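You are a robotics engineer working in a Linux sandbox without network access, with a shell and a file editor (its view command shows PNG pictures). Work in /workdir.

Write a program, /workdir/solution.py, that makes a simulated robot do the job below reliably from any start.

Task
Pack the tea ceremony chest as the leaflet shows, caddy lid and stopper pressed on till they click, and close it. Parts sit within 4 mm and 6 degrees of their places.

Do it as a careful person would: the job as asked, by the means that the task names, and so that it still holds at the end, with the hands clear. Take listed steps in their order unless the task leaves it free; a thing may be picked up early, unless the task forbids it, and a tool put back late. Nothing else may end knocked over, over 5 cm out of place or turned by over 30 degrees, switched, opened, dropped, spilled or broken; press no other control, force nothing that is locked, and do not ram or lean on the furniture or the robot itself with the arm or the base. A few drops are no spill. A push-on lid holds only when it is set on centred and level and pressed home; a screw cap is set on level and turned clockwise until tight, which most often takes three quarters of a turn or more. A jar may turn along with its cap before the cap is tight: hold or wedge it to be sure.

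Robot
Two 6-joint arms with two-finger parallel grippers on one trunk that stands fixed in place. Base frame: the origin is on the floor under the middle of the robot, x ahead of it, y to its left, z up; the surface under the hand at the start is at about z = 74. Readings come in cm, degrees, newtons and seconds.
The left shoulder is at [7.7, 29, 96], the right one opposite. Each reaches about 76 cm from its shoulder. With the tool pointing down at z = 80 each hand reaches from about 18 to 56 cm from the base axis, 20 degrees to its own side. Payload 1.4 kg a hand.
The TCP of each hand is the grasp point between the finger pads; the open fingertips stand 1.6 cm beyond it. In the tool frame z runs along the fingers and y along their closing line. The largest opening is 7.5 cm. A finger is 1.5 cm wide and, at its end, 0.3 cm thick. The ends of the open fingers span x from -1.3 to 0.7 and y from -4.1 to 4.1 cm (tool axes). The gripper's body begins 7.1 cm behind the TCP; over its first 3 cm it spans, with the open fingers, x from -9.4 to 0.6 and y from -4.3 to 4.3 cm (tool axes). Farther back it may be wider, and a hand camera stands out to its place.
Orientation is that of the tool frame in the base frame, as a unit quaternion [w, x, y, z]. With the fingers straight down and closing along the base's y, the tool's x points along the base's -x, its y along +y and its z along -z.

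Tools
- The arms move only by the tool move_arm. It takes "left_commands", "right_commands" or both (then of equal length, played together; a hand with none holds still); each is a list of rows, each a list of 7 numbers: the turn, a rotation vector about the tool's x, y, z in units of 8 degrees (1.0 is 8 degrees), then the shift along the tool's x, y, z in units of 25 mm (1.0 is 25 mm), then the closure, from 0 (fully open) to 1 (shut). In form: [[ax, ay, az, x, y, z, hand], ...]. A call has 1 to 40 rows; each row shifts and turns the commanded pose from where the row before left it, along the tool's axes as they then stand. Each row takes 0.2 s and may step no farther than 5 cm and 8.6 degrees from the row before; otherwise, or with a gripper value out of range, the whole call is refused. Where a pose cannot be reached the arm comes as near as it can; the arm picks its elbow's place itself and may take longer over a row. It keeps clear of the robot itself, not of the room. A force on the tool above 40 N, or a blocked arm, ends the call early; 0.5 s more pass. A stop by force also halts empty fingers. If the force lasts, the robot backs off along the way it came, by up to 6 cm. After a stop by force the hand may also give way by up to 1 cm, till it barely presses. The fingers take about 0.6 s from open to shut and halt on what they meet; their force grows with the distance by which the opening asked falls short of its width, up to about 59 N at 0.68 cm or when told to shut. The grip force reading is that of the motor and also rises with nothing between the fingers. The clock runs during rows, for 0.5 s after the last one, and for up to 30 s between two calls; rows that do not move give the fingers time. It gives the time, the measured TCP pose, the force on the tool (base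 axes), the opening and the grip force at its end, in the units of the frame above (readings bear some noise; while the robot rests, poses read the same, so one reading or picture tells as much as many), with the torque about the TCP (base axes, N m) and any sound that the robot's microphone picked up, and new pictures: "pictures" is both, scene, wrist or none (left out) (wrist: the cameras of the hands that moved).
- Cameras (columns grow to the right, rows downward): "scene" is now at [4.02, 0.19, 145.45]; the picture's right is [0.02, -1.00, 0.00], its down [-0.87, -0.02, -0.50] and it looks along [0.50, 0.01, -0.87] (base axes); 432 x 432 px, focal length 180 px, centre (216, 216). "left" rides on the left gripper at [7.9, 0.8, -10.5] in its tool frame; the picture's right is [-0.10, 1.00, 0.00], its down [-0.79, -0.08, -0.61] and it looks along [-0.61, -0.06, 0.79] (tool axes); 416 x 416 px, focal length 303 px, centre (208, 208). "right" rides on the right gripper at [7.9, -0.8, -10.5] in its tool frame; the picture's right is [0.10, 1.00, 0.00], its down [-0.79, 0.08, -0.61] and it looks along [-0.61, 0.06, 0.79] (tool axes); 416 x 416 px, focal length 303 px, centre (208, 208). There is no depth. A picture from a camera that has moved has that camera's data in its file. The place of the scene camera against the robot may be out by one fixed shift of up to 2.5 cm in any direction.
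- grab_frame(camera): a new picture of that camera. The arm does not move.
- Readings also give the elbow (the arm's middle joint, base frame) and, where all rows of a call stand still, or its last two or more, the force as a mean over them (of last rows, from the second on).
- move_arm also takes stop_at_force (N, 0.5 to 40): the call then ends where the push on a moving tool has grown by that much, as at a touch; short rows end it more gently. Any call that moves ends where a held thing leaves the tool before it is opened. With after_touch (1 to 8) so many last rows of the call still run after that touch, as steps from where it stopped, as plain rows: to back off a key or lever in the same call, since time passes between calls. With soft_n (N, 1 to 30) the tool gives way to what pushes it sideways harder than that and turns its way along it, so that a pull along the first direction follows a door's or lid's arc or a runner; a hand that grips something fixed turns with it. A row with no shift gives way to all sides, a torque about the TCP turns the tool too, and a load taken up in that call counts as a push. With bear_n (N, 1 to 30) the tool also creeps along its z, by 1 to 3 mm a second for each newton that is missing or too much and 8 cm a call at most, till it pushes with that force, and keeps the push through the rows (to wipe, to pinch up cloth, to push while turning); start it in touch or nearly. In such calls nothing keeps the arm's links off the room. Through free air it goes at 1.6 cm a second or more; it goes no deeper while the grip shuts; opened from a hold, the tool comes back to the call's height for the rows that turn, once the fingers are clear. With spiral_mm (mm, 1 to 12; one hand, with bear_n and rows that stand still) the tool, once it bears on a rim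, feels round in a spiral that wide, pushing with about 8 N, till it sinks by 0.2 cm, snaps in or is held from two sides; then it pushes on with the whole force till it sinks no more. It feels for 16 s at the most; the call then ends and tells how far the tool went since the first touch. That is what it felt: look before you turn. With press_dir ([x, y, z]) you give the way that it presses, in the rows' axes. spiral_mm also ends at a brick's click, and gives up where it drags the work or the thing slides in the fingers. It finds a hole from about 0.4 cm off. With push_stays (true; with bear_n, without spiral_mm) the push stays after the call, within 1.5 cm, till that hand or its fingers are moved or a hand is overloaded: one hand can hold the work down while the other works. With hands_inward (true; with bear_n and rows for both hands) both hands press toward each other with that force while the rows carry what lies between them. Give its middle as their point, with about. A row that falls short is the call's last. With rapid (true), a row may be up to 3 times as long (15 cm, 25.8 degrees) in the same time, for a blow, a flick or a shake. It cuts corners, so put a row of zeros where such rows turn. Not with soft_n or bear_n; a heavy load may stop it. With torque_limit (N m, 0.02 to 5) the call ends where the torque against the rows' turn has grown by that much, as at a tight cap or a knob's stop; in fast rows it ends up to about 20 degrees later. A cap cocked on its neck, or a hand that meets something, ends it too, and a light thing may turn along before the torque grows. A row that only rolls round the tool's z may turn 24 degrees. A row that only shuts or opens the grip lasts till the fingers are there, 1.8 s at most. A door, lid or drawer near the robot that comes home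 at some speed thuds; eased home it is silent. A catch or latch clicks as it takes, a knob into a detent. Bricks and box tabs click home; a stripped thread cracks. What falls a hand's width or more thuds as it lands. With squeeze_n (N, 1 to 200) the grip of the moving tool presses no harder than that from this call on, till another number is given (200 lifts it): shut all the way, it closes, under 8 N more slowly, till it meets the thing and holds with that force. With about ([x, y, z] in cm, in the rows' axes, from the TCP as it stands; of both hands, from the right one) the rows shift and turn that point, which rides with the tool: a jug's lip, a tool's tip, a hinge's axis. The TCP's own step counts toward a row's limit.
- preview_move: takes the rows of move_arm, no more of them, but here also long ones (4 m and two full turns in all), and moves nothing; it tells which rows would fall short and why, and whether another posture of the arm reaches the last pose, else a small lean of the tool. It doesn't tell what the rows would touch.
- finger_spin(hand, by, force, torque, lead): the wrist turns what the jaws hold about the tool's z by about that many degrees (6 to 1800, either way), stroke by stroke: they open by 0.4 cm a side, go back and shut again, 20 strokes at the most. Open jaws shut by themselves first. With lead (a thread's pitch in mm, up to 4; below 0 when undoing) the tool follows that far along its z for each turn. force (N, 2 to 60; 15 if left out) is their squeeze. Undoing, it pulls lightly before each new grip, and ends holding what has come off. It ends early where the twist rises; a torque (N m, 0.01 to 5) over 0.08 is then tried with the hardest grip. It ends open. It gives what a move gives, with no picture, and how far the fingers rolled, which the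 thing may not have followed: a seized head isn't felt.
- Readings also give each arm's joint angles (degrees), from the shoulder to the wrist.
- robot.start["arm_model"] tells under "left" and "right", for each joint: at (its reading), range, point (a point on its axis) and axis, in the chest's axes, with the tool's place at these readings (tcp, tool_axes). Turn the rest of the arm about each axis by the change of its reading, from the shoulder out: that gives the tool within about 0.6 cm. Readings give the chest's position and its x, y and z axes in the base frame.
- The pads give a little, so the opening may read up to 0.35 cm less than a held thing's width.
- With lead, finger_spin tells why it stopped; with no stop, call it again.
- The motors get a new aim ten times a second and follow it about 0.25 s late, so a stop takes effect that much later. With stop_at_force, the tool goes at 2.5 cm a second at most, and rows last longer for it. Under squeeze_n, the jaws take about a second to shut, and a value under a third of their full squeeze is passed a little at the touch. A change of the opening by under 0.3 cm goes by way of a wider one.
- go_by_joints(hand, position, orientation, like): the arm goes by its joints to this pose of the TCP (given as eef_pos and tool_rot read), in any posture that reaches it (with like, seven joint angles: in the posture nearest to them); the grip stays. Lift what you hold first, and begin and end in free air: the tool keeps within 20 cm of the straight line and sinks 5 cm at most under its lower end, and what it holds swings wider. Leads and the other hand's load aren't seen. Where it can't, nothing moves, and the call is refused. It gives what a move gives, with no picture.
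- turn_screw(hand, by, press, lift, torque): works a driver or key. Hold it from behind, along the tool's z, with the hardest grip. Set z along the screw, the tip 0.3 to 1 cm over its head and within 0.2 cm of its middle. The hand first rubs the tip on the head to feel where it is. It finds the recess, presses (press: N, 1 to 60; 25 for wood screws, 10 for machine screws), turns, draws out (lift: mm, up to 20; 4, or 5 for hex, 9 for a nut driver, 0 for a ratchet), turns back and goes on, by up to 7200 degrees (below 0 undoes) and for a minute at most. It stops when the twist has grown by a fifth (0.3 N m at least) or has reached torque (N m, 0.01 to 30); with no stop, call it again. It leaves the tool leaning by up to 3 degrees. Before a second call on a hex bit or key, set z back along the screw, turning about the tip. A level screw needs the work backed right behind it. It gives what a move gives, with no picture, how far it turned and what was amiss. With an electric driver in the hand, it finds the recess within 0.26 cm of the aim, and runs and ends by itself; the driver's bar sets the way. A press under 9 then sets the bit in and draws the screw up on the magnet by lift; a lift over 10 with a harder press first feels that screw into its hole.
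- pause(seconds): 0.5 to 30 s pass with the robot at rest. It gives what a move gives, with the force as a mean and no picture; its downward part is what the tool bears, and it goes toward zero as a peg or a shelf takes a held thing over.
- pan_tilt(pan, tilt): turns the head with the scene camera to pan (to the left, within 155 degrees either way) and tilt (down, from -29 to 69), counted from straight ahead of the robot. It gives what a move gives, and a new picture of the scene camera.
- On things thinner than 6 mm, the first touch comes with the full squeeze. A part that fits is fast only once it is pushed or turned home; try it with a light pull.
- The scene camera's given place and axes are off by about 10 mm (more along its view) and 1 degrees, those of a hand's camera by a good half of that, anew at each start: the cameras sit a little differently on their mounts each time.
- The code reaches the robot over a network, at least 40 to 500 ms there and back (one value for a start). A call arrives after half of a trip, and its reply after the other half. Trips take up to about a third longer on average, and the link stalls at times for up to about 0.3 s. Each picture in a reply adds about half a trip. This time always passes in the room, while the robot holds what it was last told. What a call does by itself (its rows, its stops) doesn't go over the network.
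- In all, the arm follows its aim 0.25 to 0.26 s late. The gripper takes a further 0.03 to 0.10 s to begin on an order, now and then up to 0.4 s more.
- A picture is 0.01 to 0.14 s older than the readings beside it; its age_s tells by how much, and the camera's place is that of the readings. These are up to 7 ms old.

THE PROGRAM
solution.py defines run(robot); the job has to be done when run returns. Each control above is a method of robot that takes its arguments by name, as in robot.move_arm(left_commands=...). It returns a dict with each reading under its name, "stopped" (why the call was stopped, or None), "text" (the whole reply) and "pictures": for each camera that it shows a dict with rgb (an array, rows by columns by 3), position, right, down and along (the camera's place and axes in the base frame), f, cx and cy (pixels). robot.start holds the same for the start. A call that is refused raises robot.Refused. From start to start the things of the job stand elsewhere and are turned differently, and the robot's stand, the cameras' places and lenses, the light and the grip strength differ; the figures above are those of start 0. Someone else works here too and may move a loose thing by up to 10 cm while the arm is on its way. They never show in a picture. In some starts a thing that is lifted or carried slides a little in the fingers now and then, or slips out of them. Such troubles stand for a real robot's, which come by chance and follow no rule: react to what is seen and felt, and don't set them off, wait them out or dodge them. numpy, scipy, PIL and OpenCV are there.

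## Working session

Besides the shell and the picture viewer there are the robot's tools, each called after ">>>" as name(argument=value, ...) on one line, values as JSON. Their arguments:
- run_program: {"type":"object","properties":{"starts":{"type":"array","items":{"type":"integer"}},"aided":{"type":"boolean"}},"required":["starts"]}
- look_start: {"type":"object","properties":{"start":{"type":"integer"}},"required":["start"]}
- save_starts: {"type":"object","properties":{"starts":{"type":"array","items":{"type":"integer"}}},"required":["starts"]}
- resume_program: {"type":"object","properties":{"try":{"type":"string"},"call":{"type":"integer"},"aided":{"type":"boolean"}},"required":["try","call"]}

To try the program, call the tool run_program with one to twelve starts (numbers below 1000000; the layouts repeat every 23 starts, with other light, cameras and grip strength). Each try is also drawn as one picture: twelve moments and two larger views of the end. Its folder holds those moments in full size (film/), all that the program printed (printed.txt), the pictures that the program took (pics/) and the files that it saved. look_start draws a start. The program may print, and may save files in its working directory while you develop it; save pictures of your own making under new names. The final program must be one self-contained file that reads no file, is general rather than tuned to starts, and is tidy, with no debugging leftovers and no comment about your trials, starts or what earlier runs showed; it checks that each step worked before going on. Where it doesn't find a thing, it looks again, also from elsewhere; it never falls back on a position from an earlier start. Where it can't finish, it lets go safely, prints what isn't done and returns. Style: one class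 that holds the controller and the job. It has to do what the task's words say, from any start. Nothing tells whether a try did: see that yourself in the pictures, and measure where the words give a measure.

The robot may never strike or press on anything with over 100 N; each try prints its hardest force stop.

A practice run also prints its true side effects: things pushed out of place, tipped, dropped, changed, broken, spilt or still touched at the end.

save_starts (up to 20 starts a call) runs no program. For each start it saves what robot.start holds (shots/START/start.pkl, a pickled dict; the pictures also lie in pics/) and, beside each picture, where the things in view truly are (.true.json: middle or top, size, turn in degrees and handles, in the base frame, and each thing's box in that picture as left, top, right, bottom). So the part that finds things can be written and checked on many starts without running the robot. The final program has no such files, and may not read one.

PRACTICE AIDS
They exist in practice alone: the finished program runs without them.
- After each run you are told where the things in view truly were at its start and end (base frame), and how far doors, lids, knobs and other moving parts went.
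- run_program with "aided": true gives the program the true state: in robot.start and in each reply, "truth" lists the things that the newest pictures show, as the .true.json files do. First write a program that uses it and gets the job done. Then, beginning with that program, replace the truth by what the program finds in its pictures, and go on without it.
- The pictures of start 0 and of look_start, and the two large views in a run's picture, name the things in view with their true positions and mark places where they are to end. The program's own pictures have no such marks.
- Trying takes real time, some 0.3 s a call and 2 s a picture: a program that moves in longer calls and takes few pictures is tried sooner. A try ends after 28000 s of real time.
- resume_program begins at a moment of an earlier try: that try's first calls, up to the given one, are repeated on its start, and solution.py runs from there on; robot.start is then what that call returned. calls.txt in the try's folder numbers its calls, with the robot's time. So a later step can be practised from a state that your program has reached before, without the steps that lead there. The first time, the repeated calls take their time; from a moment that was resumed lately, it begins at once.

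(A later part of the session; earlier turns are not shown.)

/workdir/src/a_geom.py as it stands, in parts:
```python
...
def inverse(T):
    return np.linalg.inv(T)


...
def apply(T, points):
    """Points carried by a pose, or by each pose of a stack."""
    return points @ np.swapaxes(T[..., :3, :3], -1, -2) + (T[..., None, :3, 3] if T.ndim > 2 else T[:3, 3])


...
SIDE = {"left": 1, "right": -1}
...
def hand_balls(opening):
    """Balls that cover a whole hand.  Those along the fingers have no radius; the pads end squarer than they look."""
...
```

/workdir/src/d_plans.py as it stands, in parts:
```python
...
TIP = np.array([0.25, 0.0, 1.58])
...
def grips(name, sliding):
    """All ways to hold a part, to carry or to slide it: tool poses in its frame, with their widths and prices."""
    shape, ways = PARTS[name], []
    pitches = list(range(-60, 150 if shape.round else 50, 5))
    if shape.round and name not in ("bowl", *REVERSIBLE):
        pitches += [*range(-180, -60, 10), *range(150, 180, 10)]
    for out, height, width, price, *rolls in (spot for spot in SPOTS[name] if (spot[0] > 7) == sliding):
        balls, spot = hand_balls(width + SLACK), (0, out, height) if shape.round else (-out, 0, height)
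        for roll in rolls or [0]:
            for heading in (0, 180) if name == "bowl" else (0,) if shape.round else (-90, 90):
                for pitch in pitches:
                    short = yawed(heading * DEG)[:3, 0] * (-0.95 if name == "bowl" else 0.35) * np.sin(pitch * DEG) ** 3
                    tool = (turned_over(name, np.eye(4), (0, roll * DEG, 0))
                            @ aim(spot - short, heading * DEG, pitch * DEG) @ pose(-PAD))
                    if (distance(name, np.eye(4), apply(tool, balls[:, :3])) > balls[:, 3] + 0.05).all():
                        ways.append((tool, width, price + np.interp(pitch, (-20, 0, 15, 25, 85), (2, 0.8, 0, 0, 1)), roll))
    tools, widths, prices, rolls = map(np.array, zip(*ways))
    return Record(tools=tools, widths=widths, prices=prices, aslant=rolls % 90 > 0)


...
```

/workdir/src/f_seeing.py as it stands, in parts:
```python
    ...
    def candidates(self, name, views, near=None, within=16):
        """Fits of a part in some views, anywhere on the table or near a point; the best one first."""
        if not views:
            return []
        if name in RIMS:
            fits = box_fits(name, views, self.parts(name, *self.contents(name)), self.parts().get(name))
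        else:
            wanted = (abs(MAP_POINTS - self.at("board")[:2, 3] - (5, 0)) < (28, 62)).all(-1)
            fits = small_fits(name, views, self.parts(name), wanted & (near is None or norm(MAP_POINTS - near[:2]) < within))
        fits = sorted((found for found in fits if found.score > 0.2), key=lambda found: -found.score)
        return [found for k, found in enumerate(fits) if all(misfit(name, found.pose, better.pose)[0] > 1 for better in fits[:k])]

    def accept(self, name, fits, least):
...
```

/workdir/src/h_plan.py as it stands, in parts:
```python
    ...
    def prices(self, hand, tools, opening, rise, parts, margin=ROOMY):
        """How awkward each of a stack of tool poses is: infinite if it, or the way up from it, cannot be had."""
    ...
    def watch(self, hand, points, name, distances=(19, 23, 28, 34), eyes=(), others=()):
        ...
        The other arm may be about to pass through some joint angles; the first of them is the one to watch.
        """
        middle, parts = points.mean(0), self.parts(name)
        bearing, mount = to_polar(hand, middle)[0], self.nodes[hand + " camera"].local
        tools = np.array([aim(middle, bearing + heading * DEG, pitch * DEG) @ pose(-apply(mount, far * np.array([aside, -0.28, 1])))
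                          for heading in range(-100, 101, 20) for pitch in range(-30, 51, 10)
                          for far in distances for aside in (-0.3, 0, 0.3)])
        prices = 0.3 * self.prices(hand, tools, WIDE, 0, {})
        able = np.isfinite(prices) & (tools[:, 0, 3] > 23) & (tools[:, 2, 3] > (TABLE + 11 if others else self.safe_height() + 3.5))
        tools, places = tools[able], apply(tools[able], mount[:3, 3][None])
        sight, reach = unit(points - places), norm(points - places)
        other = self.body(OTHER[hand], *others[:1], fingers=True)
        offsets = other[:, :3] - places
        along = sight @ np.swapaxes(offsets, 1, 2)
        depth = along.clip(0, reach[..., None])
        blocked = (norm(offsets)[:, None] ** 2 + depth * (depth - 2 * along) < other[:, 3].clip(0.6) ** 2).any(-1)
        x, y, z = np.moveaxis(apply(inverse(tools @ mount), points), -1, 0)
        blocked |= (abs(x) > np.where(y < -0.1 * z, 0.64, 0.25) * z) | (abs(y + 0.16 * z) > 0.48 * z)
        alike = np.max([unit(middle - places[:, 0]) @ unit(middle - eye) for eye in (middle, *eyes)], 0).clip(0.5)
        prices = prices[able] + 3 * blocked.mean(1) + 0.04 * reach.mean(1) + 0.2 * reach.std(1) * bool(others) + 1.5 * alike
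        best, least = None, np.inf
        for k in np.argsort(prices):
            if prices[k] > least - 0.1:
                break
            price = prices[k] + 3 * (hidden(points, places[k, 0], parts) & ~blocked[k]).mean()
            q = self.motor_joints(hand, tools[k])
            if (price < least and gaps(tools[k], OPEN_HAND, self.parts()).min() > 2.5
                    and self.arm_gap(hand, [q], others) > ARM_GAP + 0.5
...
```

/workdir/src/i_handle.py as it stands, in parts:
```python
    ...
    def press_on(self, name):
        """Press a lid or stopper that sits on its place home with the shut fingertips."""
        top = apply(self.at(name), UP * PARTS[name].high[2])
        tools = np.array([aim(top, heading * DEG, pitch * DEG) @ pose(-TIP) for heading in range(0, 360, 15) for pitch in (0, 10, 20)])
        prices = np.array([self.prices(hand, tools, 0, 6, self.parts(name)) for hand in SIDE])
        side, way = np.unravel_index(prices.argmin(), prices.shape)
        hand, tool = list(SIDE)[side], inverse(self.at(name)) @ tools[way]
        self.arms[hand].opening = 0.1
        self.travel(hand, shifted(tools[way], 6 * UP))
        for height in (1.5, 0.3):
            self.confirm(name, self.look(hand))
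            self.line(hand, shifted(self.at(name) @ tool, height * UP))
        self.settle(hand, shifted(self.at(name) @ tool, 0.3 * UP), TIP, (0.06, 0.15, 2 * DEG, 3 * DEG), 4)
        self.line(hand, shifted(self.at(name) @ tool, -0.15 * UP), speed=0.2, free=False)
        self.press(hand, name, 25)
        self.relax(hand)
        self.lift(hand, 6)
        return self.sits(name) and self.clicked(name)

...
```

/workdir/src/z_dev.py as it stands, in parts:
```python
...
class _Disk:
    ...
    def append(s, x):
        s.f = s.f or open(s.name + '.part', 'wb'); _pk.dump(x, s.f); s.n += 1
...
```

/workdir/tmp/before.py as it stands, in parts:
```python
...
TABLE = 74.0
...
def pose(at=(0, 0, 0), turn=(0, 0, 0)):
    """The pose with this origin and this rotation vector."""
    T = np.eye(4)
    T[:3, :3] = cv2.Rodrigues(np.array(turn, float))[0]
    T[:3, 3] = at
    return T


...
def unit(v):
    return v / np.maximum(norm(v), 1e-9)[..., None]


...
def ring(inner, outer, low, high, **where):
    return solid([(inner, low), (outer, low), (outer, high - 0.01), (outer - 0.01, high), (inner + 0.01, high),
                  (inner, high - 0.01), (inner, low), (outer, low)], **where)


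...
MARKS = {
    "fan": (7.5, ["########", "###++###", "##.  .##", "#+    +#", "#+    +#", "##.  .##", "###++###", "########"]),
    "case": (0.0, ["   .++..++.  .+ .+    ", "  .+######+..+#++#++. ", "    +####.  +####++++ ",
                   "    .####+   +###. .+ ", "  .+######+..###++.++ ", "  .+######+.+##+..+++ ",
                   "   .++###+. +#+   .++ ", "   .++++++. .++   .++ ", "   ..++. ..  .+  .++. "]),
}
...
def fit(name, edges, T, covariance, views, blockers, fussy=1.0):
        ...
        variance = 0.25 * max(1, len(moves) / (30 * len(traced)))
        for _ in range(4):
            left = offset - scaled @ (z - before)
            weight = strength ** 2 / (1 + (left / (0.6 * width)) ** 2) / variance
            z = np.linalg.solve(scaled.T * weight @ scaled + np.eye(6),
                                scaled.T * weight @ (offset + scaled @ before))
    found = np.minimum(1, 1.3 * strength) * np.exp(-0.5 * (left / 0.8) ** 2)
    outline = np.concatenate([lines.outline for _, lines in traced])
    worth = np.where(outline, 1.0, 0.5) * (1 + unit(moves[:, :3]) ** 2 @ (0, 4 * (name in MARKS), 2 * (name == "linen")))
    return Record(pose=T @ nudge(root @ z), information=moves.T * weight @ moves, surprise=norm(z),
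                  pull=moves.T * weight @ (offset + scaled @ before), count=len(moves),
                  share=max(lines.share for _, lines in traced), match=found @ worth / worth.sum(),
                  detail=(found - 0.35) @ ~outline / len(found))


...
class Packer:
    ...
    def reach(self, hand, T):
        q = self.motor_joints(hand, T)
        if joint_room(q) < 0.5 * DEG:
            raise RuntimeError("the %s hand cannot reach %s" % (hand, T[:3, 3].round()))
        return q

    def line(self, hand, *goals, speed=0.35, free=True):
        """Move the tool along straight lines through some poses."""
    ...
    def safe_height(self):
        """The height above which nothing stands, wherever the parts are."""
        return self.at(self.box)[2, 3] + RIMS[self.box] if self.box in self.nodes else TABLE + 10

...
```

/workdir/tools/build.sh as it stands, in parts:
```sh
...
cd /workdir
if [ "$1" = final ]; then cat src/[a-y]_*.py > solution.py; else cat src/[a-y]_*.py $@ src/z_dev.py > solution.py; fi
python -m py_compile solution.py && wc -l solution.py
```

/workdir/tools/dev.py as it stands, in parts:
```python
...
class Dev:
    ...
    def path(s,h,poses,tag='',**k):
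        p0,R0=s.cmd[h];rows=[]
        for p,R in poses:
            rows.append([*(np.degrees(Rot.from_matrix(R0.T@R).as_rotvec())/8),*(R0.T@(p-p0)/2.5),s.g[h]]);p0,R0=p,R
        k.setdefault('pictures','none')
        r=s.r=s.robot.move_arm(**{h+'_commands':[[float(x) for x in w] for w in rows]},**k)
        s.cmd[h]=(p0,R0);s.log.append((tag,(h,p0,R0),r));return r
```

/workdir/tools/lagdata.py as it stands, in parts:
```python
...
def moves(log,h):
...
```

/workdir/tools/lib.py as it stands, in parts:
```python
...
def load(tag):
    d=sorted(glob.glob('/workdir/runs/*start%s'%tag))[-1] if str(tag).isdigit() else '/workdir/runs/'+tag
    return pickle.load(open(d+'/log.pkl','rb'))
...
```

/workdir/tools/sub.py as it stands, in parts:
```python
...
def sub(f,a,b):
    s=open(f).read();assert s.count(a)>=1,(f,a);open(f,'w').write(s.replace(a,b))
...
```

```bash
cd /workdir/src; PYTHONPATH=../tools python - <<'E'
import glob
from sub import *
sub('c_vision.py','''    worth = np.where(outline, 1.0, 0.5) * (1 + unit(moves[:, :3]) ** 2 @ (0, 4 * (name in MARKS), 2 * (name == "linen")))''',
'''    endwise = unit(moves[:, :3]) ** 2 @ (0, 4 * (name in MARKS), 2 * (name == "linen"))
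    worth = np.where(outline, 1.0, 0.5) * (1 + endwise)''')
sub('f_seeing.py','enumerate(fits) if all(misfit','enumerate(fits)\n                if all(misfit')
sub('h_plan.py','''        able = np.isfinite(prices) & (tools[:, 0, 3] > 23) & (tools[:, 2, 3] > (TABLE + 11 if others else self.safe_height() + 3.5))''',
'''        lowest = TABLE + 11 if others else self.safe_height() + 3.5
        able = np.isfinite(prices) & (tools[:, 0, 3] > 23) & (tools[:, 2, 3] > lowest)''')
sub('h_plan.py','''prices = prices[able] + 3 * blocked.mean(1) + 0.04 * reach.mean(1) + 0.2 * reach.std(1) * bool(others) + 1.5 * alike''',
'''prices = (prices[able] + 3 * blocked.mean(1) + 0.04 * reach.mean(1) + 0.2 * reach.std(1) * bool(others)
                  + 1.5 * alike)''')
sub('i_handle.py','pose(-TIP) for heading in range(0, 360, 15) for','pose(-TIP)\n                          for heading in range(0, 360, 15) for')
sub('d_plans.py','''                        ways.append((tool, width, price + np.interp(pitch, (-20, 0, 15, 25, 85), (2, 0.8, 0, 0, 1)), roll))''',
'''                        extra = np.interp(pitch, (-20, 0, 15, 25, 85), (2, 0.8, 0, 0, 1))
                        ways.append((tool, width, price + extra, roll))''')
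def split(line):
    stack,best,q=[],None,None
    base=len(line)-len(line.lstrip())
    for i,c in enumerate(line):
        if q:
            if c==q: q=None
            continue
        if c in '"\'': q=c
        elif c in '([{': stack.append(i+1)
        elif c in ')]}': stack and stack.pop()
        elif c==' ' and base<i<=120 and (line[i-1]==',' or line.startswith((' for ',' + ',' & ',' @ '),i)):
            cont=not stack and (line.rstrip()[-1] in ',]' and line.lstrip()[0]=='(' or line.lstrip().startswith('ring('))
            if not stack and not cont: continue
            ind=stack[-1] if stack else base
            if ind+len(line)-i-1>120: continue
            score=-len(stack)*100+30*line.startswith(' for ',i)+20*(line[i-1]==',')+i/10
            if best is None or score>best[0]: best=score,line[:i]+'\n'+' '*ind+line[i+1:]
    return best and best[1]
for f in sorted(glob.glob('[a-y]_*.py')):
    L=open(f).read().split('\n')
    open(f,'w').write('\n'.join((split(x) or x) if len(x)>120 else x for x in L))
E
cd ..; tools/build.sh final; awk 'length>120' solution.py | wc -l; diff <(python -c "import ast;print(ast.unparse(ast.parse(open('tmp/before.py').read())))") <(python -c "import ast;print(ast.unparse(ast.parse(open('solution.py').read())))") | grep '^>' | cut -c1-150; cd tools; brief=1 python t_plan.py 0 14 | cut -c1-300; grep -n "truth\|open(\|pickle\|mark(" ../solution.py | cut -c1-100
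```

```text
2429 solution.py
0
>     endwise = unit(moves[:, :3]) ** 2 @ (0, 4 * (name in MARKS), 2 * (name == 'linen'))
>     worth = np.where(outline, 1.0, 0.5) * (1 + endwise)
>     """The pose of a bar put flat on its lowest face, if it lies on level ground with nothing near to lean on."""
>     """All ways to hold a part, to carry or to slide it: tool poses in its frame, with their widths and prices."""
>                         extra = np.interp(pitch, (-20, 0, 15, 25, 85), (2, 0.8, 0, 0, 1))
>                         ways.append((tool, width, price + extra, roll))
>         """Views of a part that lies within some distance of a point: from three sides, but not the shunned ones."""
>         """Creep up on a pose till a point of the tool is near its place: across a slant, along it, and in angle."""
>         """The lowest arched joint path to a goal that keeps the hand and its load well above the parts."""
>         lowest = TABLE + 11 if others else self.safe_height() + 3.5
>         able = np.isfinite(prices) & (tools[:, 0, 3] > 23) & (tools[:, 2, 3] > lowest)
>         """Help a part that no grip brings to its place: draw the chest nearer, or else the part."""
>         out_of_reach = np.isinf(self.options_here(name, grips(name, False), TIGHT)).all()
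>         if out_of_reach or not self.done or self.draw_near(self.box):
0 chest[39. -1.] sim600s cpu30s 
14 chest[39. -6.] sim636s cpu36s Rtube:1.1/135> Rtube:3.7/55 NOWATCH
1589:            self.check_mark(name, views)
1601:    def check_mark(self, name, views):
1621:                self.check_mark(name, views)
```

>>> run_program(starts=[1000,1001,1002,1003,1004,1005,1006,1007,1008,1009,1010,1011], aided=false)

```text
start 1000: the program ran to its end; ended at 1078 s after 680 calls; force stops 0; side effects: none; picture: runs/038_start1000/film.png
truly, at the start (base frame, cm): tea chest middle [53.0, 2.0, 79.3], turned -90.0 degrees; matcha bowl middle [50.1, -17.5, 77.8], turned 106.0 degrees; purple pad middle [45.6, -40.9, 74.4], turned 66.0 degrees; red caddy middle [63.1, -27.1, 76.1], turned 46.0 degrees; black tube middle [31.5, -26.8, 77.5], turned 132.0 degrees; bamboo whisk middle [53.2, -41.5, 77.4], turned -123.0 degrees; blue sweets jar middle [38.8, -16.4, 77.5], turned -100.0 degrees; pink holder middle [38.2, 24.3, 77.0], turned -147.0 degrees; linen roll middle [25.2, -26.1, 77.0], turned 70.0 degrees; upper tier middle [53.0, 27.2, 76.6], turned -90.0 degrees; scoop case middle [38.8, 37.2, 75.8], turned 99.0 degrees; folded hand fan middle [30.1, 30.9, 75.8], turned -100.0 degrees; chest lid middle [35.0, 2.0, 76.3], turned -90.0 degrees; caddy lid middle [30.0, -36.1, 75.7], turned 139.0 degrees; straw stopper middle [43.8, -34.9, 76.1], turned 135.0 degrees; green work board middle [44.5, 2.0, 74.9], turned -90.0 degrees
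truly, at the end (base frame, cm): tea chest middle [40.8, -0.8, 79.3], turned -90.0 degrees; upper tier middle [40.9, -0.8, 84.6], turned -90.0 degrees; chest lid middle [40.9, -0.9, 86.9], turned -90.0 degrees; green work board middle [44.5, 2.0, 74.9], turned -90.0 degrees
The chest is packed and closed.

start 1001: the program ran to its end; ended at 1293 s after 783 calls; force stops 0; side effects: none; picture: runs/038_start1001/film.png
truly, at the start (base frame, cm): tea chest middle [57.6, -13.8, 79.3], turned -91.0 degrees; matcha bowl middle [55.4, -33.3, 77.8], turned -91.0 degrees; purple pad middle [59.8, -46.9, 75.4], turned -14.0 degrees; red caddy middle [43.2, -31.7, 76.6], turned 175.0 degrees; black tube middle [70.4, -50.3, 76.0], turned -99.0 degrees; bamboo whisk middle [39.9, -56.9, 75.2], turned 164.0 degrees; blue sweets jar middle [47.6, -56.2, 76.5], turned 46.0 degrees; pink holder middle [31.4, 19.5, 76.0], turned -116.0 degrees; linen roll middle [34.9, -32.2, 78.0], turned 55.0 degrees; upper tier middle [58.3, 11.3, 76.6], turned -91.0 degrees; scoop case middle [46.6, 8.9, 75.8], turned -98.0 degrees; folded hand fan middle [38.3, 12.7, 75.8], turned -91.0 degrees; chest lid middle [39.6, -13.4, 76.3], turned -91.0 degrees; caddy lid middle [47.4, -44.0, 76.0], turned 125.0 degrees; straw stopper middle [35.2, -51.5, 75.1], turned 29.0 degrees; green work board middle [49.1, -13.6, 74.9], turned -91.0 degrees
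truly, at the end (base frame, cm): tea chest middle [40.6, -12.3, 79.3], turned -92.0 degrees; upper tier middle [40.6, -12.4, 84.6], turned -92.0 degrees; chest lid middle [40.5, -12.4, 86.9], turned -92.0 degrees; green work board middle [49.1, -13.6, 74.9], turned -91.0 degrees
Trying again: the chest is not where it was
Trying again: the lid is not where it was
The chest is packed and closed.

start 1002: the program ran to its end; ended at 2533 s after 1133 calls; force stops 0; side effects: none; picture: runs/038_start1002/film.png
truly, at the start (base frame, cm): tea chest middle [53.0, 2.0, 79.3], turned -90.0 degrees; matcha bowl middle [51.3, -17.5, 77.8], turned -90.0 degrees; purple pad middle [61.3, -25.1, 75.4], turned -166.0 degrees; red caddy middle [50.4, -27.5, 76.6], turned 82.0 degrees; black tube middle [63.2, -36.3, 76.9], turned -174.0 degrees; bamboo whisk middle [37.3, -36.7, 77.4], turned -38.0 degrees; blue sweets jar middle [34.3, -19.3, 77.5], turned 22.0 degrees; pink holder middle [39.6, 27.0, 77.0], turned 178.0 degrees; linen roll middle [26.1, -21.7, 77.0], turned -97.0 degrees; upper tier middle [53.0, 27.2, 76.6], turned -90.0 degrees; scoop case middle [39.7, 39.2, 75.8], turned -95.0 degrees; folded hand fan middle [31.2, 33.4, 75.8], turned -103.0 degrees; chest lid middle [35.0, 2.0, 76.3], turned -90.0 degrees; caddy lid middle [47.1, -43.1, 75.0], turned 10.0 degrees; straw stopper middle [37.7, -28.9, 76.1], turned 83.0 degrees; green work board middle [44.5, 2.0, 74.9], turned -90.0 degrees
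truly, at the end (base frame, cm): tea chest middle [40.7, -0.9, 79.3], turned -89.0 degrees; upper tier middle [40.6, -1.0, 84.6], turned -89.0 degrees; scoop case middle [44.1, -0.9, 84.4], turned -89.0 degrees; folded hand fan middle [37.0, -1.2, 84.4], turned -89.0 degrees; chest lid middle [51.5, 13.8, 81.3], turned -56.0 degrees; green work board middle [44.5, 2.0, 74.9], turned -90.0 degrees
Trying again: the cap is not where it was
Trying again: the lid slipped out of the fingers
Trying again: the lid lies where no grip brings it to its place
Trying again: the lid lies where no grip brings it to its place
Trying again: the lid is nowhere to be seen
Trying again: the lid is nowhere to be seen
Trying again: the lid lies where no grip brings it to its place
Trying again: the lid is nowhere to be seen
Trying again: the lid is nowhere to be seen
Trying again: the lid is nowhere to be seen
Trying again: the lid lies where no grip brings it to its place
Trying again: the lid is nowhere to be seen
Trying again: the lid is nowhere to be seen
Trying again: the lid is nowhere to be seen
Trying again: the lid is nowhere to be seen
Stopped: the lid could not be brought to its place.  Not done: lid.

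start 1003: the program ran to its end; ended at 3189 s after 1207 calls; force stops 0; side effects: none; picture: runs/038_start1003/film.png
truly, at the start (base frame, cm): tea chest middle [58.0, -8.0, 79.3], turned -90.0 degrees; matcha bowl middle [56.3, -27.5, 77.8], turned -90.0 degrees; purple pad middle [32.9, -45.6, 75.2], turned -91.0 degrees; red caddy middle [45.8, -25.0, 76.6], turned -90.0 degrees; black tube middle [71.6, -43.6, 76.0], turned 91.0 degrees; bamboo whisk middle [32.6, -31.5, 78.4], turned -15.0 degrees; blue sweets jar middle [43.6, -32.9, 77.5], turned 4.0 degrees; pink holder middle [46.0, 8.0, 77.0], turned -90.0 degrees; linen roll middle [39.5, -49.4, 77.0], turned 101.0 degrees; upper tier middle [58.0, 17.2, 76.6], turned -90.0 degrees; scoop case middle [45.5, 19.5, 75.8], turned -90.0 degrees; folded hand fan middle [34.4, 30.1, 75.7], turned -107.0 degrees; chest lid middle [40.0, -8.0, 76.3], turned -90.0 degrees; caddy lid middle [64.1, -51.2, 75.0], turned -121.0 degrees; straw stopper middle [65.6, -36.1, 76.1], turned 39.0 degrees; green work board middle [49.5, -8.0, 74.9], turned -90.0 degrees
truly, at the end (base frame, cm): tea chest middle [39.3, -6.2, 79.3], turned -91.0 degrees; matcha bowl middle [39.3, -1.0, 78.4], turned -55.0 degrees; red caddy middle [45.8, -25.0, 76.6], turned -90.0 degrees; black tube middle [40.4, -0.3, 81.2], turned 144.0 degrees; bamboo whisk middle [38.6, -0.8, 80.0], turned -105.0 degrees; blue sweets jar middle [35.9, -13.2, 78.1], turned -4.0 degrees; pink holder middle [35.3, -8.1, 77.6], turned 0.0 degrees; linen roll middle [39.5, -49.4, 77.0], turned 101.0 degrees; upper tier middle [58.0, 17.2, 76.6], turned -90.0 degrees; scoop case middle [45.5, 19.5, 75.8], turned -90.0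 degrees; folded hand fan middle [34.4, 30.1, 75.7], turned -107.0 degrees; chest lid middle [54.5, 40.9, 75.3], turned 0.0 degrees; caddy lid middle [64.1, -51.2, 75.0], turned -121.0 degrees; straw stopper middle [35.9, -13.2, 81.0], turned -22.0 degrees; green work board middle [49.5, -8.0, 74.9], turned -90.0 degrees
Trying again: the whisk is not where it was
Trying again: the whisk is not where it was
Trying again: the whisk is not where it was
Trying again: the whisk is not where it was
Trying again: the whisk is not where it was
Trying again: the whisk is not where it was
Trying again: the whisk is not where it was
Trying again: the whisk is not where it was
Trying again: the whisk is not where it was
Trying again: the whisk is not where it was
Trying again: the whisk is not where it was
Trying again: the whisk is not where it was
Trying again: the whisk is not where it was
Stopped: the whisk could not be brought to its place.  Not done: whisk, caddy, linen, cap, tier, fan, case, lid.

start 1004: the program ran to its end; ended at 1183 s after 785 calls; force stops 0; side effects: none; picture: runs/038_start1004/film.png
truly, at the start (base frame, cm): tea chest middle [58.0, 7.0, 79.3], turned -90.0 degrees; matcha bowl middle [56.3, -12.5, 77.8], turned -90.0 degrees; purple pad middle [54.6, -34.1, 74.4], turned -154.0 degrees; red caddy middle [46.6, -17.6, 76.6], turned 65.0 degrees; black tube middle [34.7, -32.5, 76.9], turned -46.0 degrees; bamboo whisk middle [72.7, -26.3, 75.2], turned 98.0 degrees; blue sweets jar middle [47.4, -34.3, 75.9], turned -180.0 degrees; pink holder middle [38.3, 21.5, 77.0], turned -16.0 degrees; linen roll middle [63.4, -18.1, 78.0], turned 83.0 degrees; upper tier middle [58.0, 32.2, 76.6], turned -90.0 degrees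; scoop case middle [46.1, 44.3, 75.8], turned -94.0 degrees; folded hand fan middle [38.0, 33.0, 75.8], turned -90.0 degrees; chest lid middle [40.0, 7.0, 76.3], turned -90.0 degrees; caddy lid middle [31.7, -16.4, 75.8], turned -164.0 degrees; straw stopper middle [38.9, -20.6, 76.1], turned -94.0 degrees; green work board middle [49.5, 7.0, 74.9], turned -90.0 degrees
truly, at the end (base frame, cm): tea chest middle [42.0, 4.2, 79.3], turned -89.0 degrees; upper tier middle [42.0, 4.2, 84.6], turned -89.0 degrees; chest lid middle [42.0, 4.2, 86.9], turned -89.0 degrees; green work board middle [49.5, 7.0, 74.9], turned -90.0 degrees
Trying again: the tube is not where it was
Trying again: the whisk is not where it was
Trying again: the caddy slipped out of the fingers
The chest is packed and closed.

start 1005: the program ran to its end; ended at 1372 s after 710 calls; force stops 0; side effects: none; picture: runs/038_start1005/film.png
truly, at the start (base frame, cm): tea chest middle [58.0, -3.0, 79.3], turned -90.0 degrees; matcha bowl middle [60.2, -22.1, 77.8], turned -55.0 degrees; purple pad middle [60.8, -43.5, 74.4], turned 179.0 degrees; red caddy middle [46.9, -19.0, 76.6], turned -54.0 degrees; black tube middle [43.7, -45.4, 76.5], turned 27.0 degrees; bamboo whisk middle [38.7, -27.2, 78.4], turned 119.0 degrees; blue sweets jar middle [34.3, -17.9, 77.5], turned -115.0 degrees; pink holder middle [46.0, 11.4, 77.0], turned -59.0 degrees; linen roll middle [54.4, -46.5, 77.0], turned -100.0 degrees; upper tier middle [58.0, 22.2, 76.6], turned -90.0 degrees; scoop case middle [45.5, 24.5, 75.8], turned -90.0 degrees; folded hand fan middle [36.8, 20.8, 75.8], turned 121.0 degrees; chest lid middle [40.0, -3.0, 76.3], turned -90.0 degrees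; caddy lid middle [67.7, -40.5, 75.5], turned 157.0 degrees; straw stopper middle [56.8, -37.1, 76.1], turned -34.0 degrees; green work board middle [49.5, -3.0, 74.9], turned -90.0 degrees
truly, at the end (base frame, cm): tea chest middle [39.6, -1.7, 79.3], turned -89.0 degrees; upper tier middle [39.6, -1.8, 84.6], turned -89.0 degrees; chest lid middle [39.5, -1.8, 86.9], turned -89.0 degrees; green work board middle [49.5, -3.0, 74.9], turned -90.0 degrees
Trying again: the bowl is not where it was
The chest is packed and closed.

start 1006: the program ran to its end; ended at 1135 s after 754 calls; force stops 0; side effects: none; picture: runs/038_start1006/film.png
truly, at the start (base frame, cm): tea chest middle [58.0, 7.0, 79.3], turned -90.0 degrees; matcha bowl middle [56.3, -12.5, 77.8], turned -90.0 degrees; purple pad middle [63.8, -28.2, 75.4], turned -160.0 degrees; red caddy middle [45.0, -10.6, 76.6], turned 154.0 degrees; black tube middle [32.9, -22.2, 77.5], turned -1.0 degrees; bamboo whisk middle [61.4, -20.4, 78.4], turned 81.0 degrees; blue sweets jar middle [30.8, -11.3, 77.0], turned 82.0 degrees; pink holder middle [30.4, 36.5, 75.3], turned -88.0 degrees; linen roll middle [34.5, -33.7, 74.9], turned 0.0 degrees; upper tier middle [58.0, 32.2, 76.6], turned -90.0 degrees; scoop case middle [45.5, 34.5, 75.8], turned -90.0 degrees; folded hand fan middle [38.0, 33.0, 75.8], turned -90.0 degrees; chest lid middle [40.0, 7.0, 76.3], turned -90.0 degrees; caddy lid middle [39.0, -37.9, 75.0], turned 148.0 degrees; green work board middle [49.5, 7.0, 74.9], turned -90.0 degrees
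truly, at the end (base frame, cm): tea chest middle [40.4, 4.3, 79.3], turned -89.0 degrees; upper tier middle [40.4, 4.3, 84.6], turned -90.0 degrees; chest lid middle [40.3, 4.3, 86.9], turned -90.0 degrees; green work board middle [49.5, 7.0, 74.9], turned -90.0 degrees
The chest is packed and closed.

start 1007: the program ran to its end; ended at 1176 s after 793 calls; force stops 0; side effects: none; picture: runs/038_start1007/film.png
truly, at the start (base frame, cm): tea chest middle [53.0, -3.0, 79.3], turned -90.0 degrees; matcha bowl middle [51.3, -22.5, 77.8], turned -90.0 degrees; red caddy middle [40.8, -20.0, 76.6], turned -90.0 degrees; black tube middle [29.0, -44.1, 76.5], turned -113.0 degrees; bamboo whisk middle [44.7, -43.6, 77.4], turned 103.0 degrees; blue sweets jar middle [31.8, -33.8, 77.5], turned 166.0 degrees; pink holder middle [27.9, 29.3, 77.0], turned -71.0 degrees; linen roll middle [46.1, -33.1, 78.0], turned -160.0 degrees; upper tier middle [53.0, 22.2, 76.6], turned -90.0 degrees; scoop case middle [41.5, 20.8, 75.8], turned 88.0 degrees; folded hand fan middle [36.1, 19.0, 75.8], turned -91.0 degrees; chest lid middle [35.0, -3.0, 76.3], turned -90.0 degrees; caddy lid middle [69.4, -28.7, 75.0], turned 15.0 degrees; straw stopper middle [36.5, -36.9, 76.1], turned -85.0 degrees; green work board middle [44.5, -3.0, 74.9], turned -90.0 degrees
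truly, at the end (base frame, cm): tea chest middle [40.7, -2.0, 79.3], turned -90.0 degrees; upper tier middle [40.7, -2.0, 84.6], turned -90.0 degrees; chest lid middle [40.7, -2.0, 86.9], turned -90.0 degrees; green work board middle [44.5, -3.0, 74.9], turned -90.0 degrees
Trying again: the cap is not where it was
Trying again: the lid is not where it was
The chest is packed and closed.

start 1008: the program ran to its end; ended at 1188 s after 764 calls; force stops 0; side effects: none; picture: runs/038_start1008/film.png
truly, at the start (base frame, cm): tea chest middle [53.0, 2.0, 79.3], turned -90.0 degrees; matcha bowl middle [60.7, -38.7, 76.8], turned -40.0 degrees; purple pad middle [57.3, -27.4, 75.4], turned -179.0 degrees; red caddy middle [33.7, -23.4, 76.6], turned 32.0 degrees; black tube middle [34.7, -38.2, 76.5], turned -48.0 degrees; bamboo whisk middle [25.7, -34.8, 77.4], turned -102.0 degrees; blue sweets jar middle [55.2, -17.9, 77.5], turned 180.0 degrees; pink holder middle [28.0, 24.7, 77.0], turned -166.0 degrees; linen roll middle [45.7, -17.1, 78.0], turned 163.0 degrees; upper tier middle [53.0, 27.2, 76.6], turned -90.0 degrees; scoop case middle [40.5, 29.5, 75.8], turned -90.0 degrees; folded hand fan middle [33.0, 28.0, 75.8], turned -90.0 degrees; chest lid middle [35.0, 2.0, 76.3], turned -90.0 degrees; caddy lid middle [48.5, -41.0, 75.0], turned 113.0 degrees; straw stopper middle [47.8, -13.8, 76.1], turned -80.0 degrees; green work board middle [44.5, 2.0, 74.9], turned -90.0 degrees
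truly, at the end (base frame, cm): tea chest middle [39.6, -0.7, 79.3], turned -89.0 degrees; upper tier middle [39.6, -0.7, 84.6], turned -89.0 degrees; chest lid middle [39.6, -0.7, 86.9], turned -89.0 degrees; green work board middle [44.5, 2.0, 74.9], turned -90.0 degrees
The chest is packed and closed.

start 1009: the program ran to its end; ended at 1194 s after 830 calls; force stops 0; side effects: none; picture: runs/038_start1009/film.png
truly, at the start (base frame, cm): tea chest middle [57.4, -2.6, 79.3], turned -90.0 degrees; matcha bowl middle [55.7, -22.1, 77.8], turned -90.0 degrees; purple pad middle [51.3, -33.3, 75.4], turned -76.0 degrees; red caddy middle [41.4, -20.8, 76.6], turned 110.0 degrees; black tube middle [37.8, -37.8, 77.5], turned -15.0 degrees; bamboo whisk middle [34.0, -17.7, 78.4], turned -176.0 degrees; pink holder middle [33.0, 28.2, 77.0], turned 136.0 degrees; linen roll middle [51.3, -43.5, 74.9], turned -180.0 degrees; upper tier middle [57.4, 22.6, 76.6], turned -90.0 degrees; scoop case middle [45.7, 28.3, 75.8], turned -85.0 degrees; folded hand fan middle [41.4, 25.5, 75.8], turned -93.0 degrees; chest lid middle [39.4, -2.6, 76.3], turned -90.0 degrees; caddy lid middle [41.5, -46.8, 75.0], turned -89.0 degrees; straw stopper middle [34.1, -28.3, 76.1], turned 44.0 degrees; green work board middle [48.9, -2.6, 74.9], turned -90.0 degrees
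truly, at the end (base frame, cm): tea chest middle [39.6, -2.8, 79.3], turned -91.0 degrees; upper tier middle [39.7, -2.8, 84.6], turned -91.0 degrees; chest lid middle [39.7, -2.9, 86.9], turned -91.0 degrees; green work board middle [48.9, -2.6, 74.9], turned -90.0 degrees
Trying again: the linen is blocked from this side
The chest is packed and closed.

start 1010: the program ran to its end; ended at 993 s after 681 calls; force stops 0; side effects: none; picture: runs/038_start1010/film.png
truly, at the start (base frame, cm): tea chest middle [58.0, -3.0, 79.3], turned -90.0 degrees; matcha bowl middle [69.3, -30.7, 76.8], turned 99.0 degrees; purple pad middle [56.2, -19.4, 75.4], turned 89.0 degrees; red caddy middle [45.8, -20.0, 76.6], turned -90.0 degrees; black tube middle [56.3, -33.0, 77.5], turned 32.0 degrees; bamboo whisk middle [43.3, -45.2, 77.4], turned 138.0 degrees; blue sweets jar middle [33.6, -27.4, 77.5], turned 57.0 degrees; pink holder middle [32.9, 21.2, 77.0], turned 69.0 degrees; linen roll middle [62.2, -20.9, 78.0], turned 78.0 degrees; upper tier middle [58.0, 22.2, 76.6], turned -90.0 degrees; scoop case middle [45.5, 24.5, 75.8], turned -90.0 degrees; folded hand fan middle [39.8, 20.6, 75.8], turned 106.0 degrees; chest lid middle [40.0, -3.0, 76.3], turned -90.0 degrees; caddy lid middle [59.9, -50.9, 75.0], turned 94.0 degrees; straw stopper middle [41.7, -39.2, 76.1], turned -33.0 degrees; green work board middle [49.5, -3.0, 74.9], turned -90.0 degrees
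truly, at the end (base frame, cm): tea chest middle [42.0, -1.1, 79.3], turned -91.0 degrees; upper tier middle [42.0, -1.0, 84.6], turned -91.0 degrees; chest lid middle [42.0, -1.1, 86.9], turned -91.0 degrees; green work board middle [49.5, -3.0, 74.9], turned -90.0 degrees
Trying again: the lid is not where it was
The chest is packed and closed.

start 1011: the program ran to its end; ended at 3022 s after 1146 calls; force stops 0; side effects: none; picture: runs/038_start1011/film.png
truly, at the start (base frame, cm): tea chest middle [58.0, 7.0, 79.3], turned -90.0 degrees; matcha bowl middle [46.8, -12.6, 77.8], turned -79.0 degrees; purple pad middle [58.0, -37.3, 74.4], turned 119.0 degrees; red caddy middle [50.5, -22.1, 76.6], turned 101.0 degrees; black tube middle [57.1, -27.5, 77.5], turned -172.0 degrees; bamboo whisk middle [40.1, -31.7, 77.4], turned -148.0 degrees; blue sweets jar middle [33.3, -24.7, 77.5], turned -93.0 degrees; pink holder middle [46.0, 23.0, 77.0], turned -90.0 degrees; linen roll middle [66.0, -9.4, 78.0], turned 53.0 degrees; upper tier middle [58.0, 32.2, 76.6], turned -90.0 degrees; scoop case middle [45.5, 34.5, 75.8], turned -90.0 degrees; folded hand fan middle [38.1, 37.0, 75.8], turned -75.0 degrees; chest lid middle [40.0, 7.0, 76.3], turned -90.0 degrees; caddy lid middle [67.0, -21.9, 75.9], turned 169.0 degrees; straw stopper middle [38.3, -13.2, 76.1], turned 77.0 degrees; green work board middle [49.5, 7.0, 74.9], turned -90.0 degrees
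truly, at the end (base frame, cm): tea chest middle [40.4, 5.1, 79.3], turned -89.0 degrees; matcha bowl middle [40.4, 10.3, 78.4], turned -57.0 degrees; purple pad middle [40.4, 10.5, 77.6], turned 169.0 degrees; red caddy middle [50.5, -22.1, 76.6], turned 101.0 degrees; black tube middle [50.1, -7.9, 77.0], turned -91.0 degrees; blue sweets jar middle [37.2, -1.9, 78.1], turned -102.0 degrees; linen roll middle [66.0, -9.4, 78.0], turned 53.0 degrees; upper tier middle [58.0, 32.2, 76.6], turned -90.0 degrees; scoop case middle [45.5, 34.5, 75.8], turned -90.0 degrees; folded hand fan middle [38.1, 37.0, 75.8], turned -75.0 degrees; chest lid middle [44.6, 61.1, 75.3], turned 0.0 degrees; caddy lid middle [67.0, -21.9, 75.9], turned 169.0 degrees; green work board middle [49.5, 7.0, 74.9], turned -90.0 degrees
Trying again: the whisk is not where it was
Trying again: the whisk is not where it was
Trying again: the whisk was missed by the fingers
Trying again: the whisk is not where it was
Trying again: the whisk is not where it was
Trying again: the whisk is not where it was
Trying again: the whisk is not where it was
Trying again: the whisk is not where it was
Trying again: the whisk is not where it was
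Trying again: the whisk is not where it was
Trying again: the whisk is not where it was
Stopped: the whisk could not be brought to its place.  Not done: whisk, caddy, linen, cap, tier, fan, case, lid.
```

```bash
cd /workdir/runs; ls 038_start1011/pics | sed -n '60,64p'; cat 038_start1011/pics/$(ls 038_start1011/pics | grep json | sed -n 40p) | tr -d ' \n' | cut -c1-400; echo; ls 038_start1011/pics | grep -c png; cat > ../tools/strip.py <<'E'
import sys,glob,cv2,numpy as np
tag,a,b,st=sys.argv[1],*map(int,sys.argv[2:5]);S=int(sys.argv[5]) if len(sys.argv)>5 else 200;c=1600//S
fs=sorted(glob.glob('/workdir/runs/%s/pics/*.png'%tag),key=lambda f:(int(f.split('/')[-1].split('_')[0]),f));ims=[]
for k in range(a,min(b,len(fs)),st):
    im=cv2.resize(cv2.imread(fs[k]),(S,S),interpolation=cv2.INTER_AREA);cv2.putText(im,'%d %s'%(k,fs[k].split('/')[-1][:-4]),(2,S-5),0,.45,(0,255,255));ims.append(im)
ims+=[ims[0]*0]*(-len(ims)%c);cv2.imwrite(sys.argv[6] if len(sys.argv)>6 else '/workdir/tmp/m.png',np.vstack([np.hstack(ims[i:i+c]) for i in range(0,len(ims),c)]))
E
cd ../tools; python strip.py 038_start1011 108 172 2 200; python strip.py 038_start1003 130 194 2 200 /workdir/tmp/m2.png
```

```text
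032_right.png
039_left.json
039_left.png
039_right.json
039_right.png
{"position":[35.11,-49.74,104.69],"right":[0.467,0.8841,-0.0151],"down":[0.5749,-0.2906,0.7648],"along":[0.6719,-0.3658,-0.644],"f":302.9,"cx":208.0,"cy":208.0,"age_s":0.023}

615
```

View /workdir/tmp/m.png

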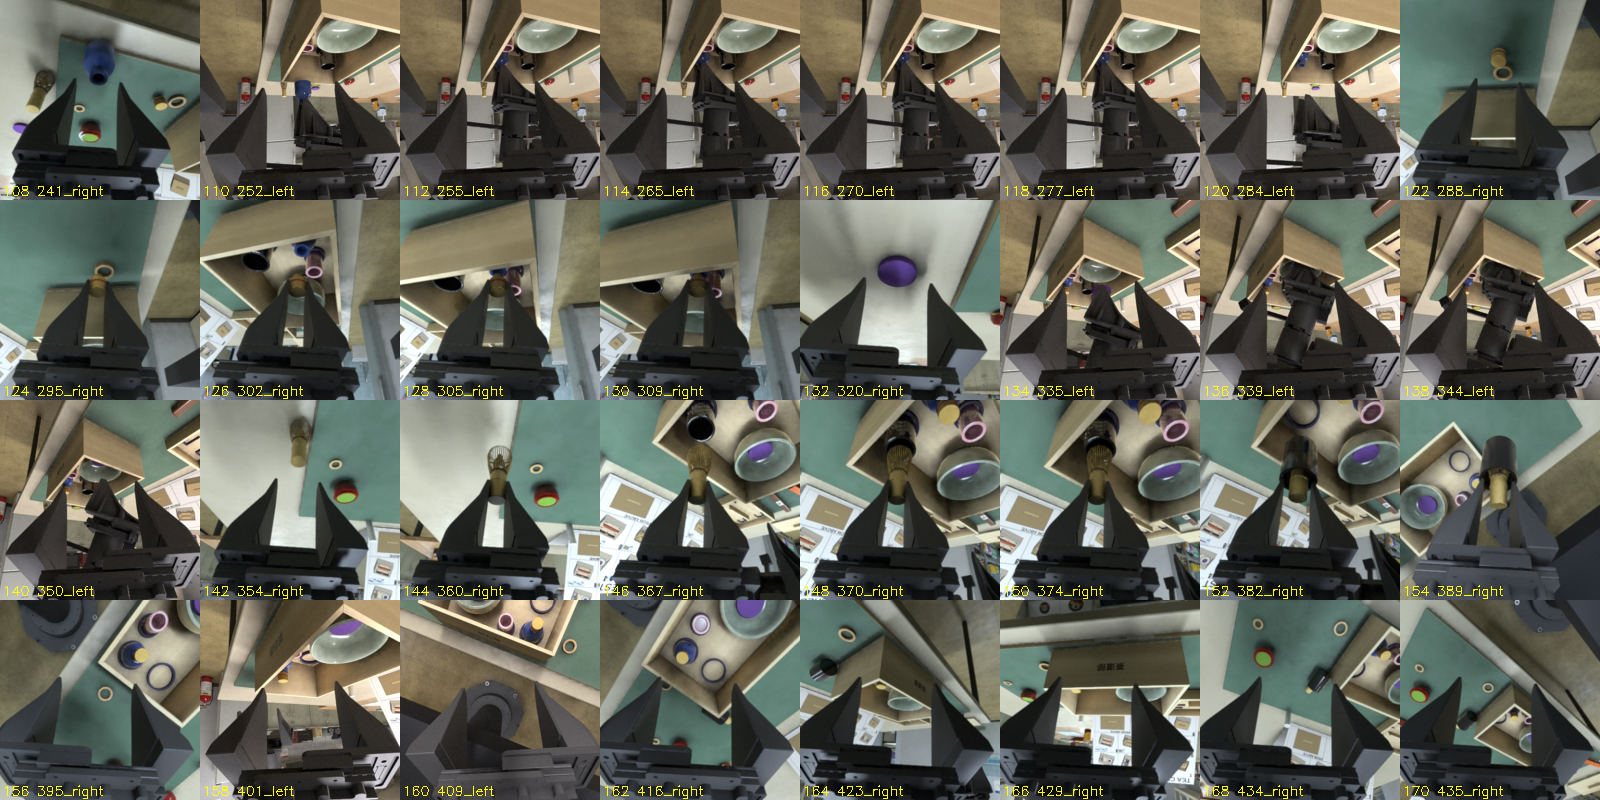

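```bash
cd /workdir/tools; python strip.py 038_start1011 150 156 2 520; sed -n '374,383p' ../runs/038_start1011/calls.txt | tr '\n' ';'
```

```text
374 784.5 s move_arm;375 785.5 s go_by_joints;376 785.8 s grab_frame;377 789.8 s move_arm;378 790.8 s go_by_joints;379 791.0 s grab_frame;380 802.7 s move_arm;381 803.7 s go_by_joints;382 804.0 s grab_frame;383 809.5 s move_arm;
```

View /workdir/tmp/m.png

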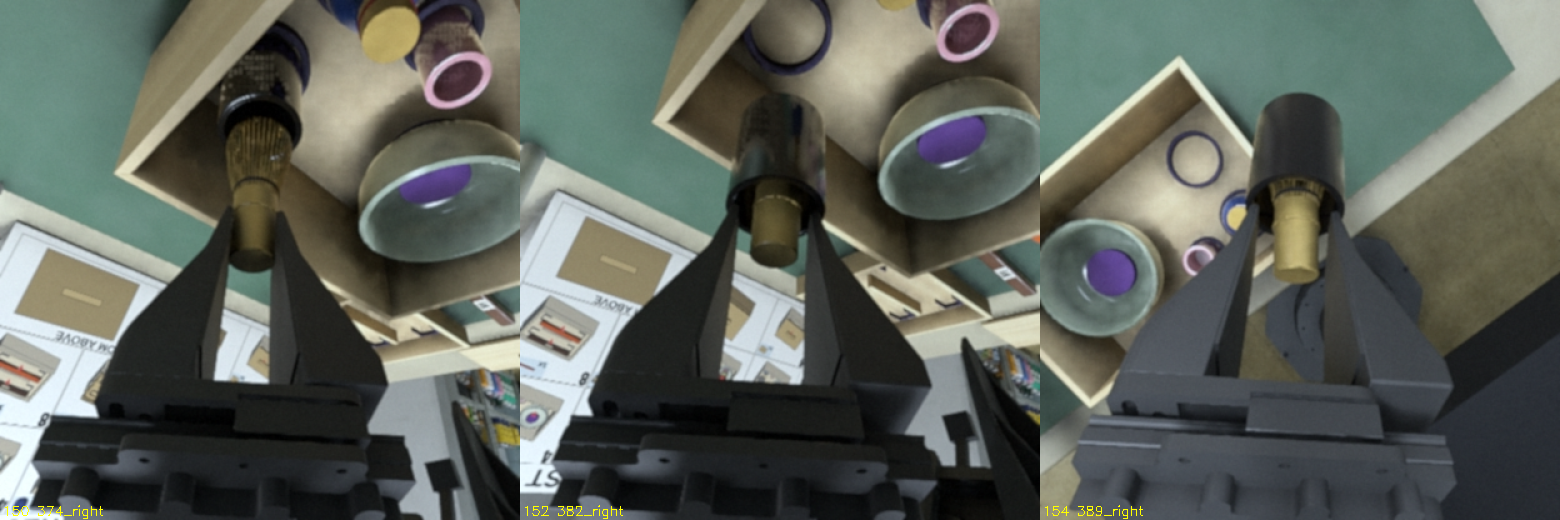

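View /workdir/tmp/m2.png

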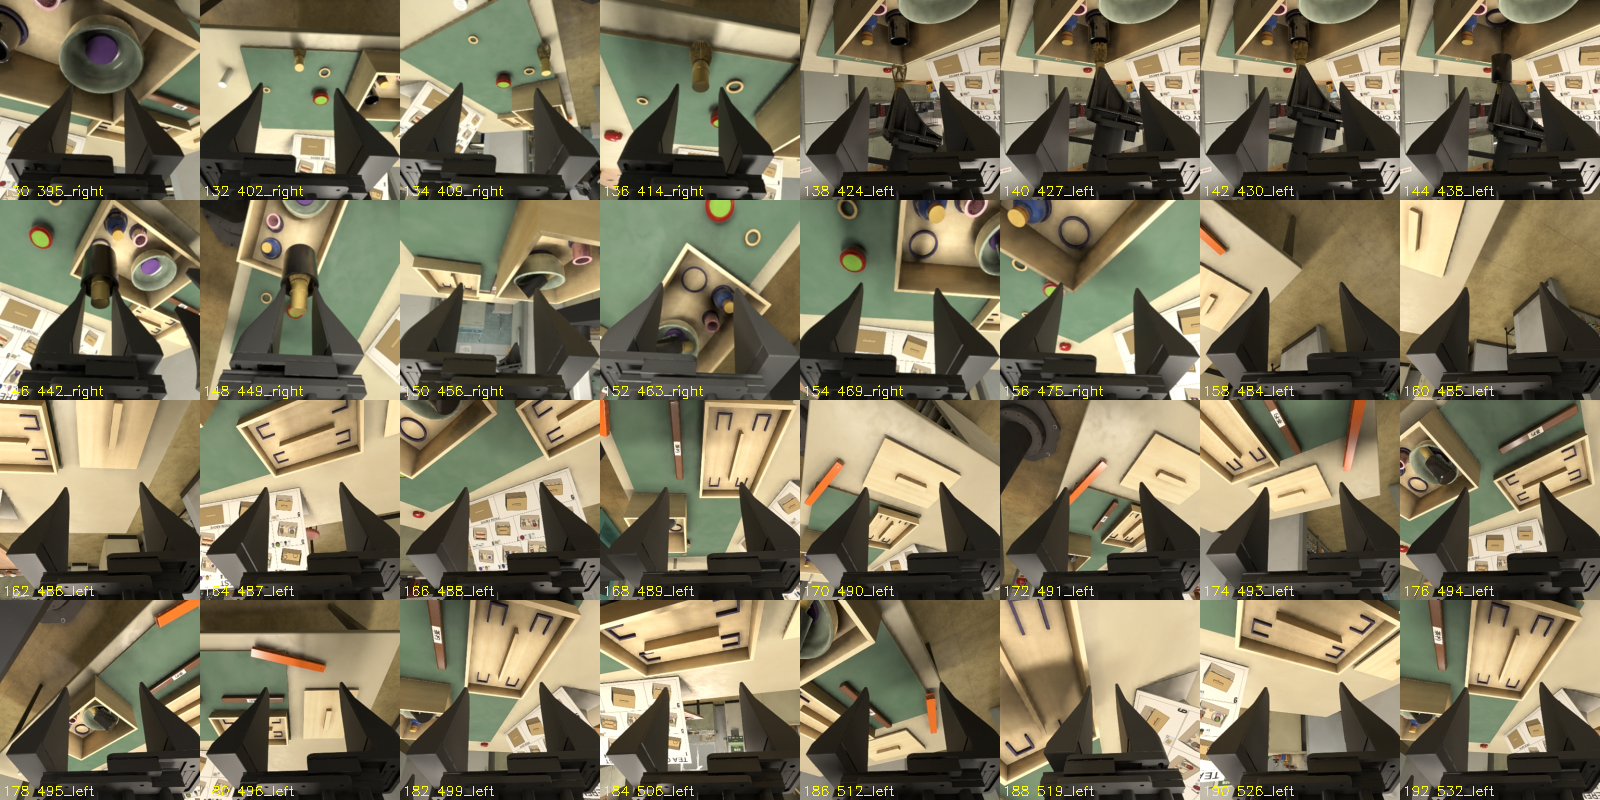

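```bash
cd /workdir/tools; cat > t_depth.py <<'E'
from lib import *
for n,rim in (('whisk',4.6),('linen',3.56)):
  o=[]
  for d in sorted(glob.glob('/workdir/runs/03[2-4]_*')):
    if not os.path.exists(d+'/snaps.pkl'): continue
    S=pickle.load(open(d+'/snaps.pkl','rb'));N=open(d+'/notes.txt').read().split('\n');last=None
    for k in [int(x.split()[0]) for x in N if 'see %s True'%n in x]:
        v=pickle.loads(S[k]);nd=v['nodes'][n]
        if nd.parent in SIDE:
            B=hand_balls(1.8);z=apply(inverse(nd.local),B[B[:,2]>0,:3])[:,2];last=min(z.min(),9) if inverse(nd.local)[2,2]<0 else (6-z).min()
    if last: o.append(last-rim)
  print(n,np.sort(o))
E
python t_depth.py; grep -h "pick whisk" ../runs/03[2-4]*/notes.txt | awk '{print $6,$7,$8}' | sort | uniq -c | sort -rn | head; python - <<'E'
import glob,cv2,json,numpy as np
ims=[]
def straw(f):
    a=cv2.imread(f)[165:215,192:212].astype(float)+8;b,g,r=np.moveaxis(np.log(a),-1,0);return ((b-g<-.36)&(r-g>0)&(r-g<.5)).mean()
def up(f):
    a=cv2.imread(f)[105:140,192:222].astype(float)+8;b,g,r=np.moveaxis(np.log(a),-1,0);return ((b-g<-.3)&(r-g>0)&(r-g<.5)).mean()
for d in sorted(glob.glob('/workdir/runs/038*')):
    fs=sorted(glob.glob(d+'/pics/*right.png'),key=lambda f:int(f.split('/')[-1].split('_')[0]))
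    fs=[f for f in fs if 300<int(f.split('/')[-1].split('_')[0])<560 and straw(f)>.6 and up(f)>.5]
    if not fs: continue
    f=fs[-1];im=cv2.resize(cv2.imread(f)[60:260,140:273],None,fx=2,fy=2);im=(255*(im/255)**.6).astype(np.uint8);cv2.putText(im,d[-4:]+' '+f[-13:-10],(2,390),0,.6,(0,255,255));ims.append(im)
ims+=[ims[0]*0]*(-len(ims)%6);cv2.imwrite('/workdir/tmp/m.png',np.vstack([np.hstack(ims[i:i+6]) for i in range(0,len(ims),6)]))
E
```

```text
whisk [-0.03  0.    0.07  0.07  0.07  0.11  0.13  0.13  0.14  0.14  0.17  0.18  0.2   0.21  0.22  0.22  0.23  0.23  0.23  0.23  0.24  0.24  0.24  0.26  0.27  0.27  0.28  0.28
  0.29  0.29  0.3   0.43  0.49]
linen [-0.04 -0.02  0.01  0.14  0.22  0.25  0.25  0.26  0.28  0.29  0.3   0.31  0.31  0.31  0.32  0.32  0.33  0.33  0.36  0.39  0.4   0.41  0.42  0.42  0.43  0.44  0.45  0.47
  0.48  0.49  0.5   0.52  0.68]
     19 h5.8 p15 last
      6 h5.8 p25 last
      4 h5.7 p15 last
      3 h1.1 p135 stage
      2 h5.8 p30 last
      1 h5.8 p20 last
      1 h5.8 p-50 stage
      1 h5.7 p70 stage
      1 h5.7 p25 last
      1 h4.4 p65 stage
```

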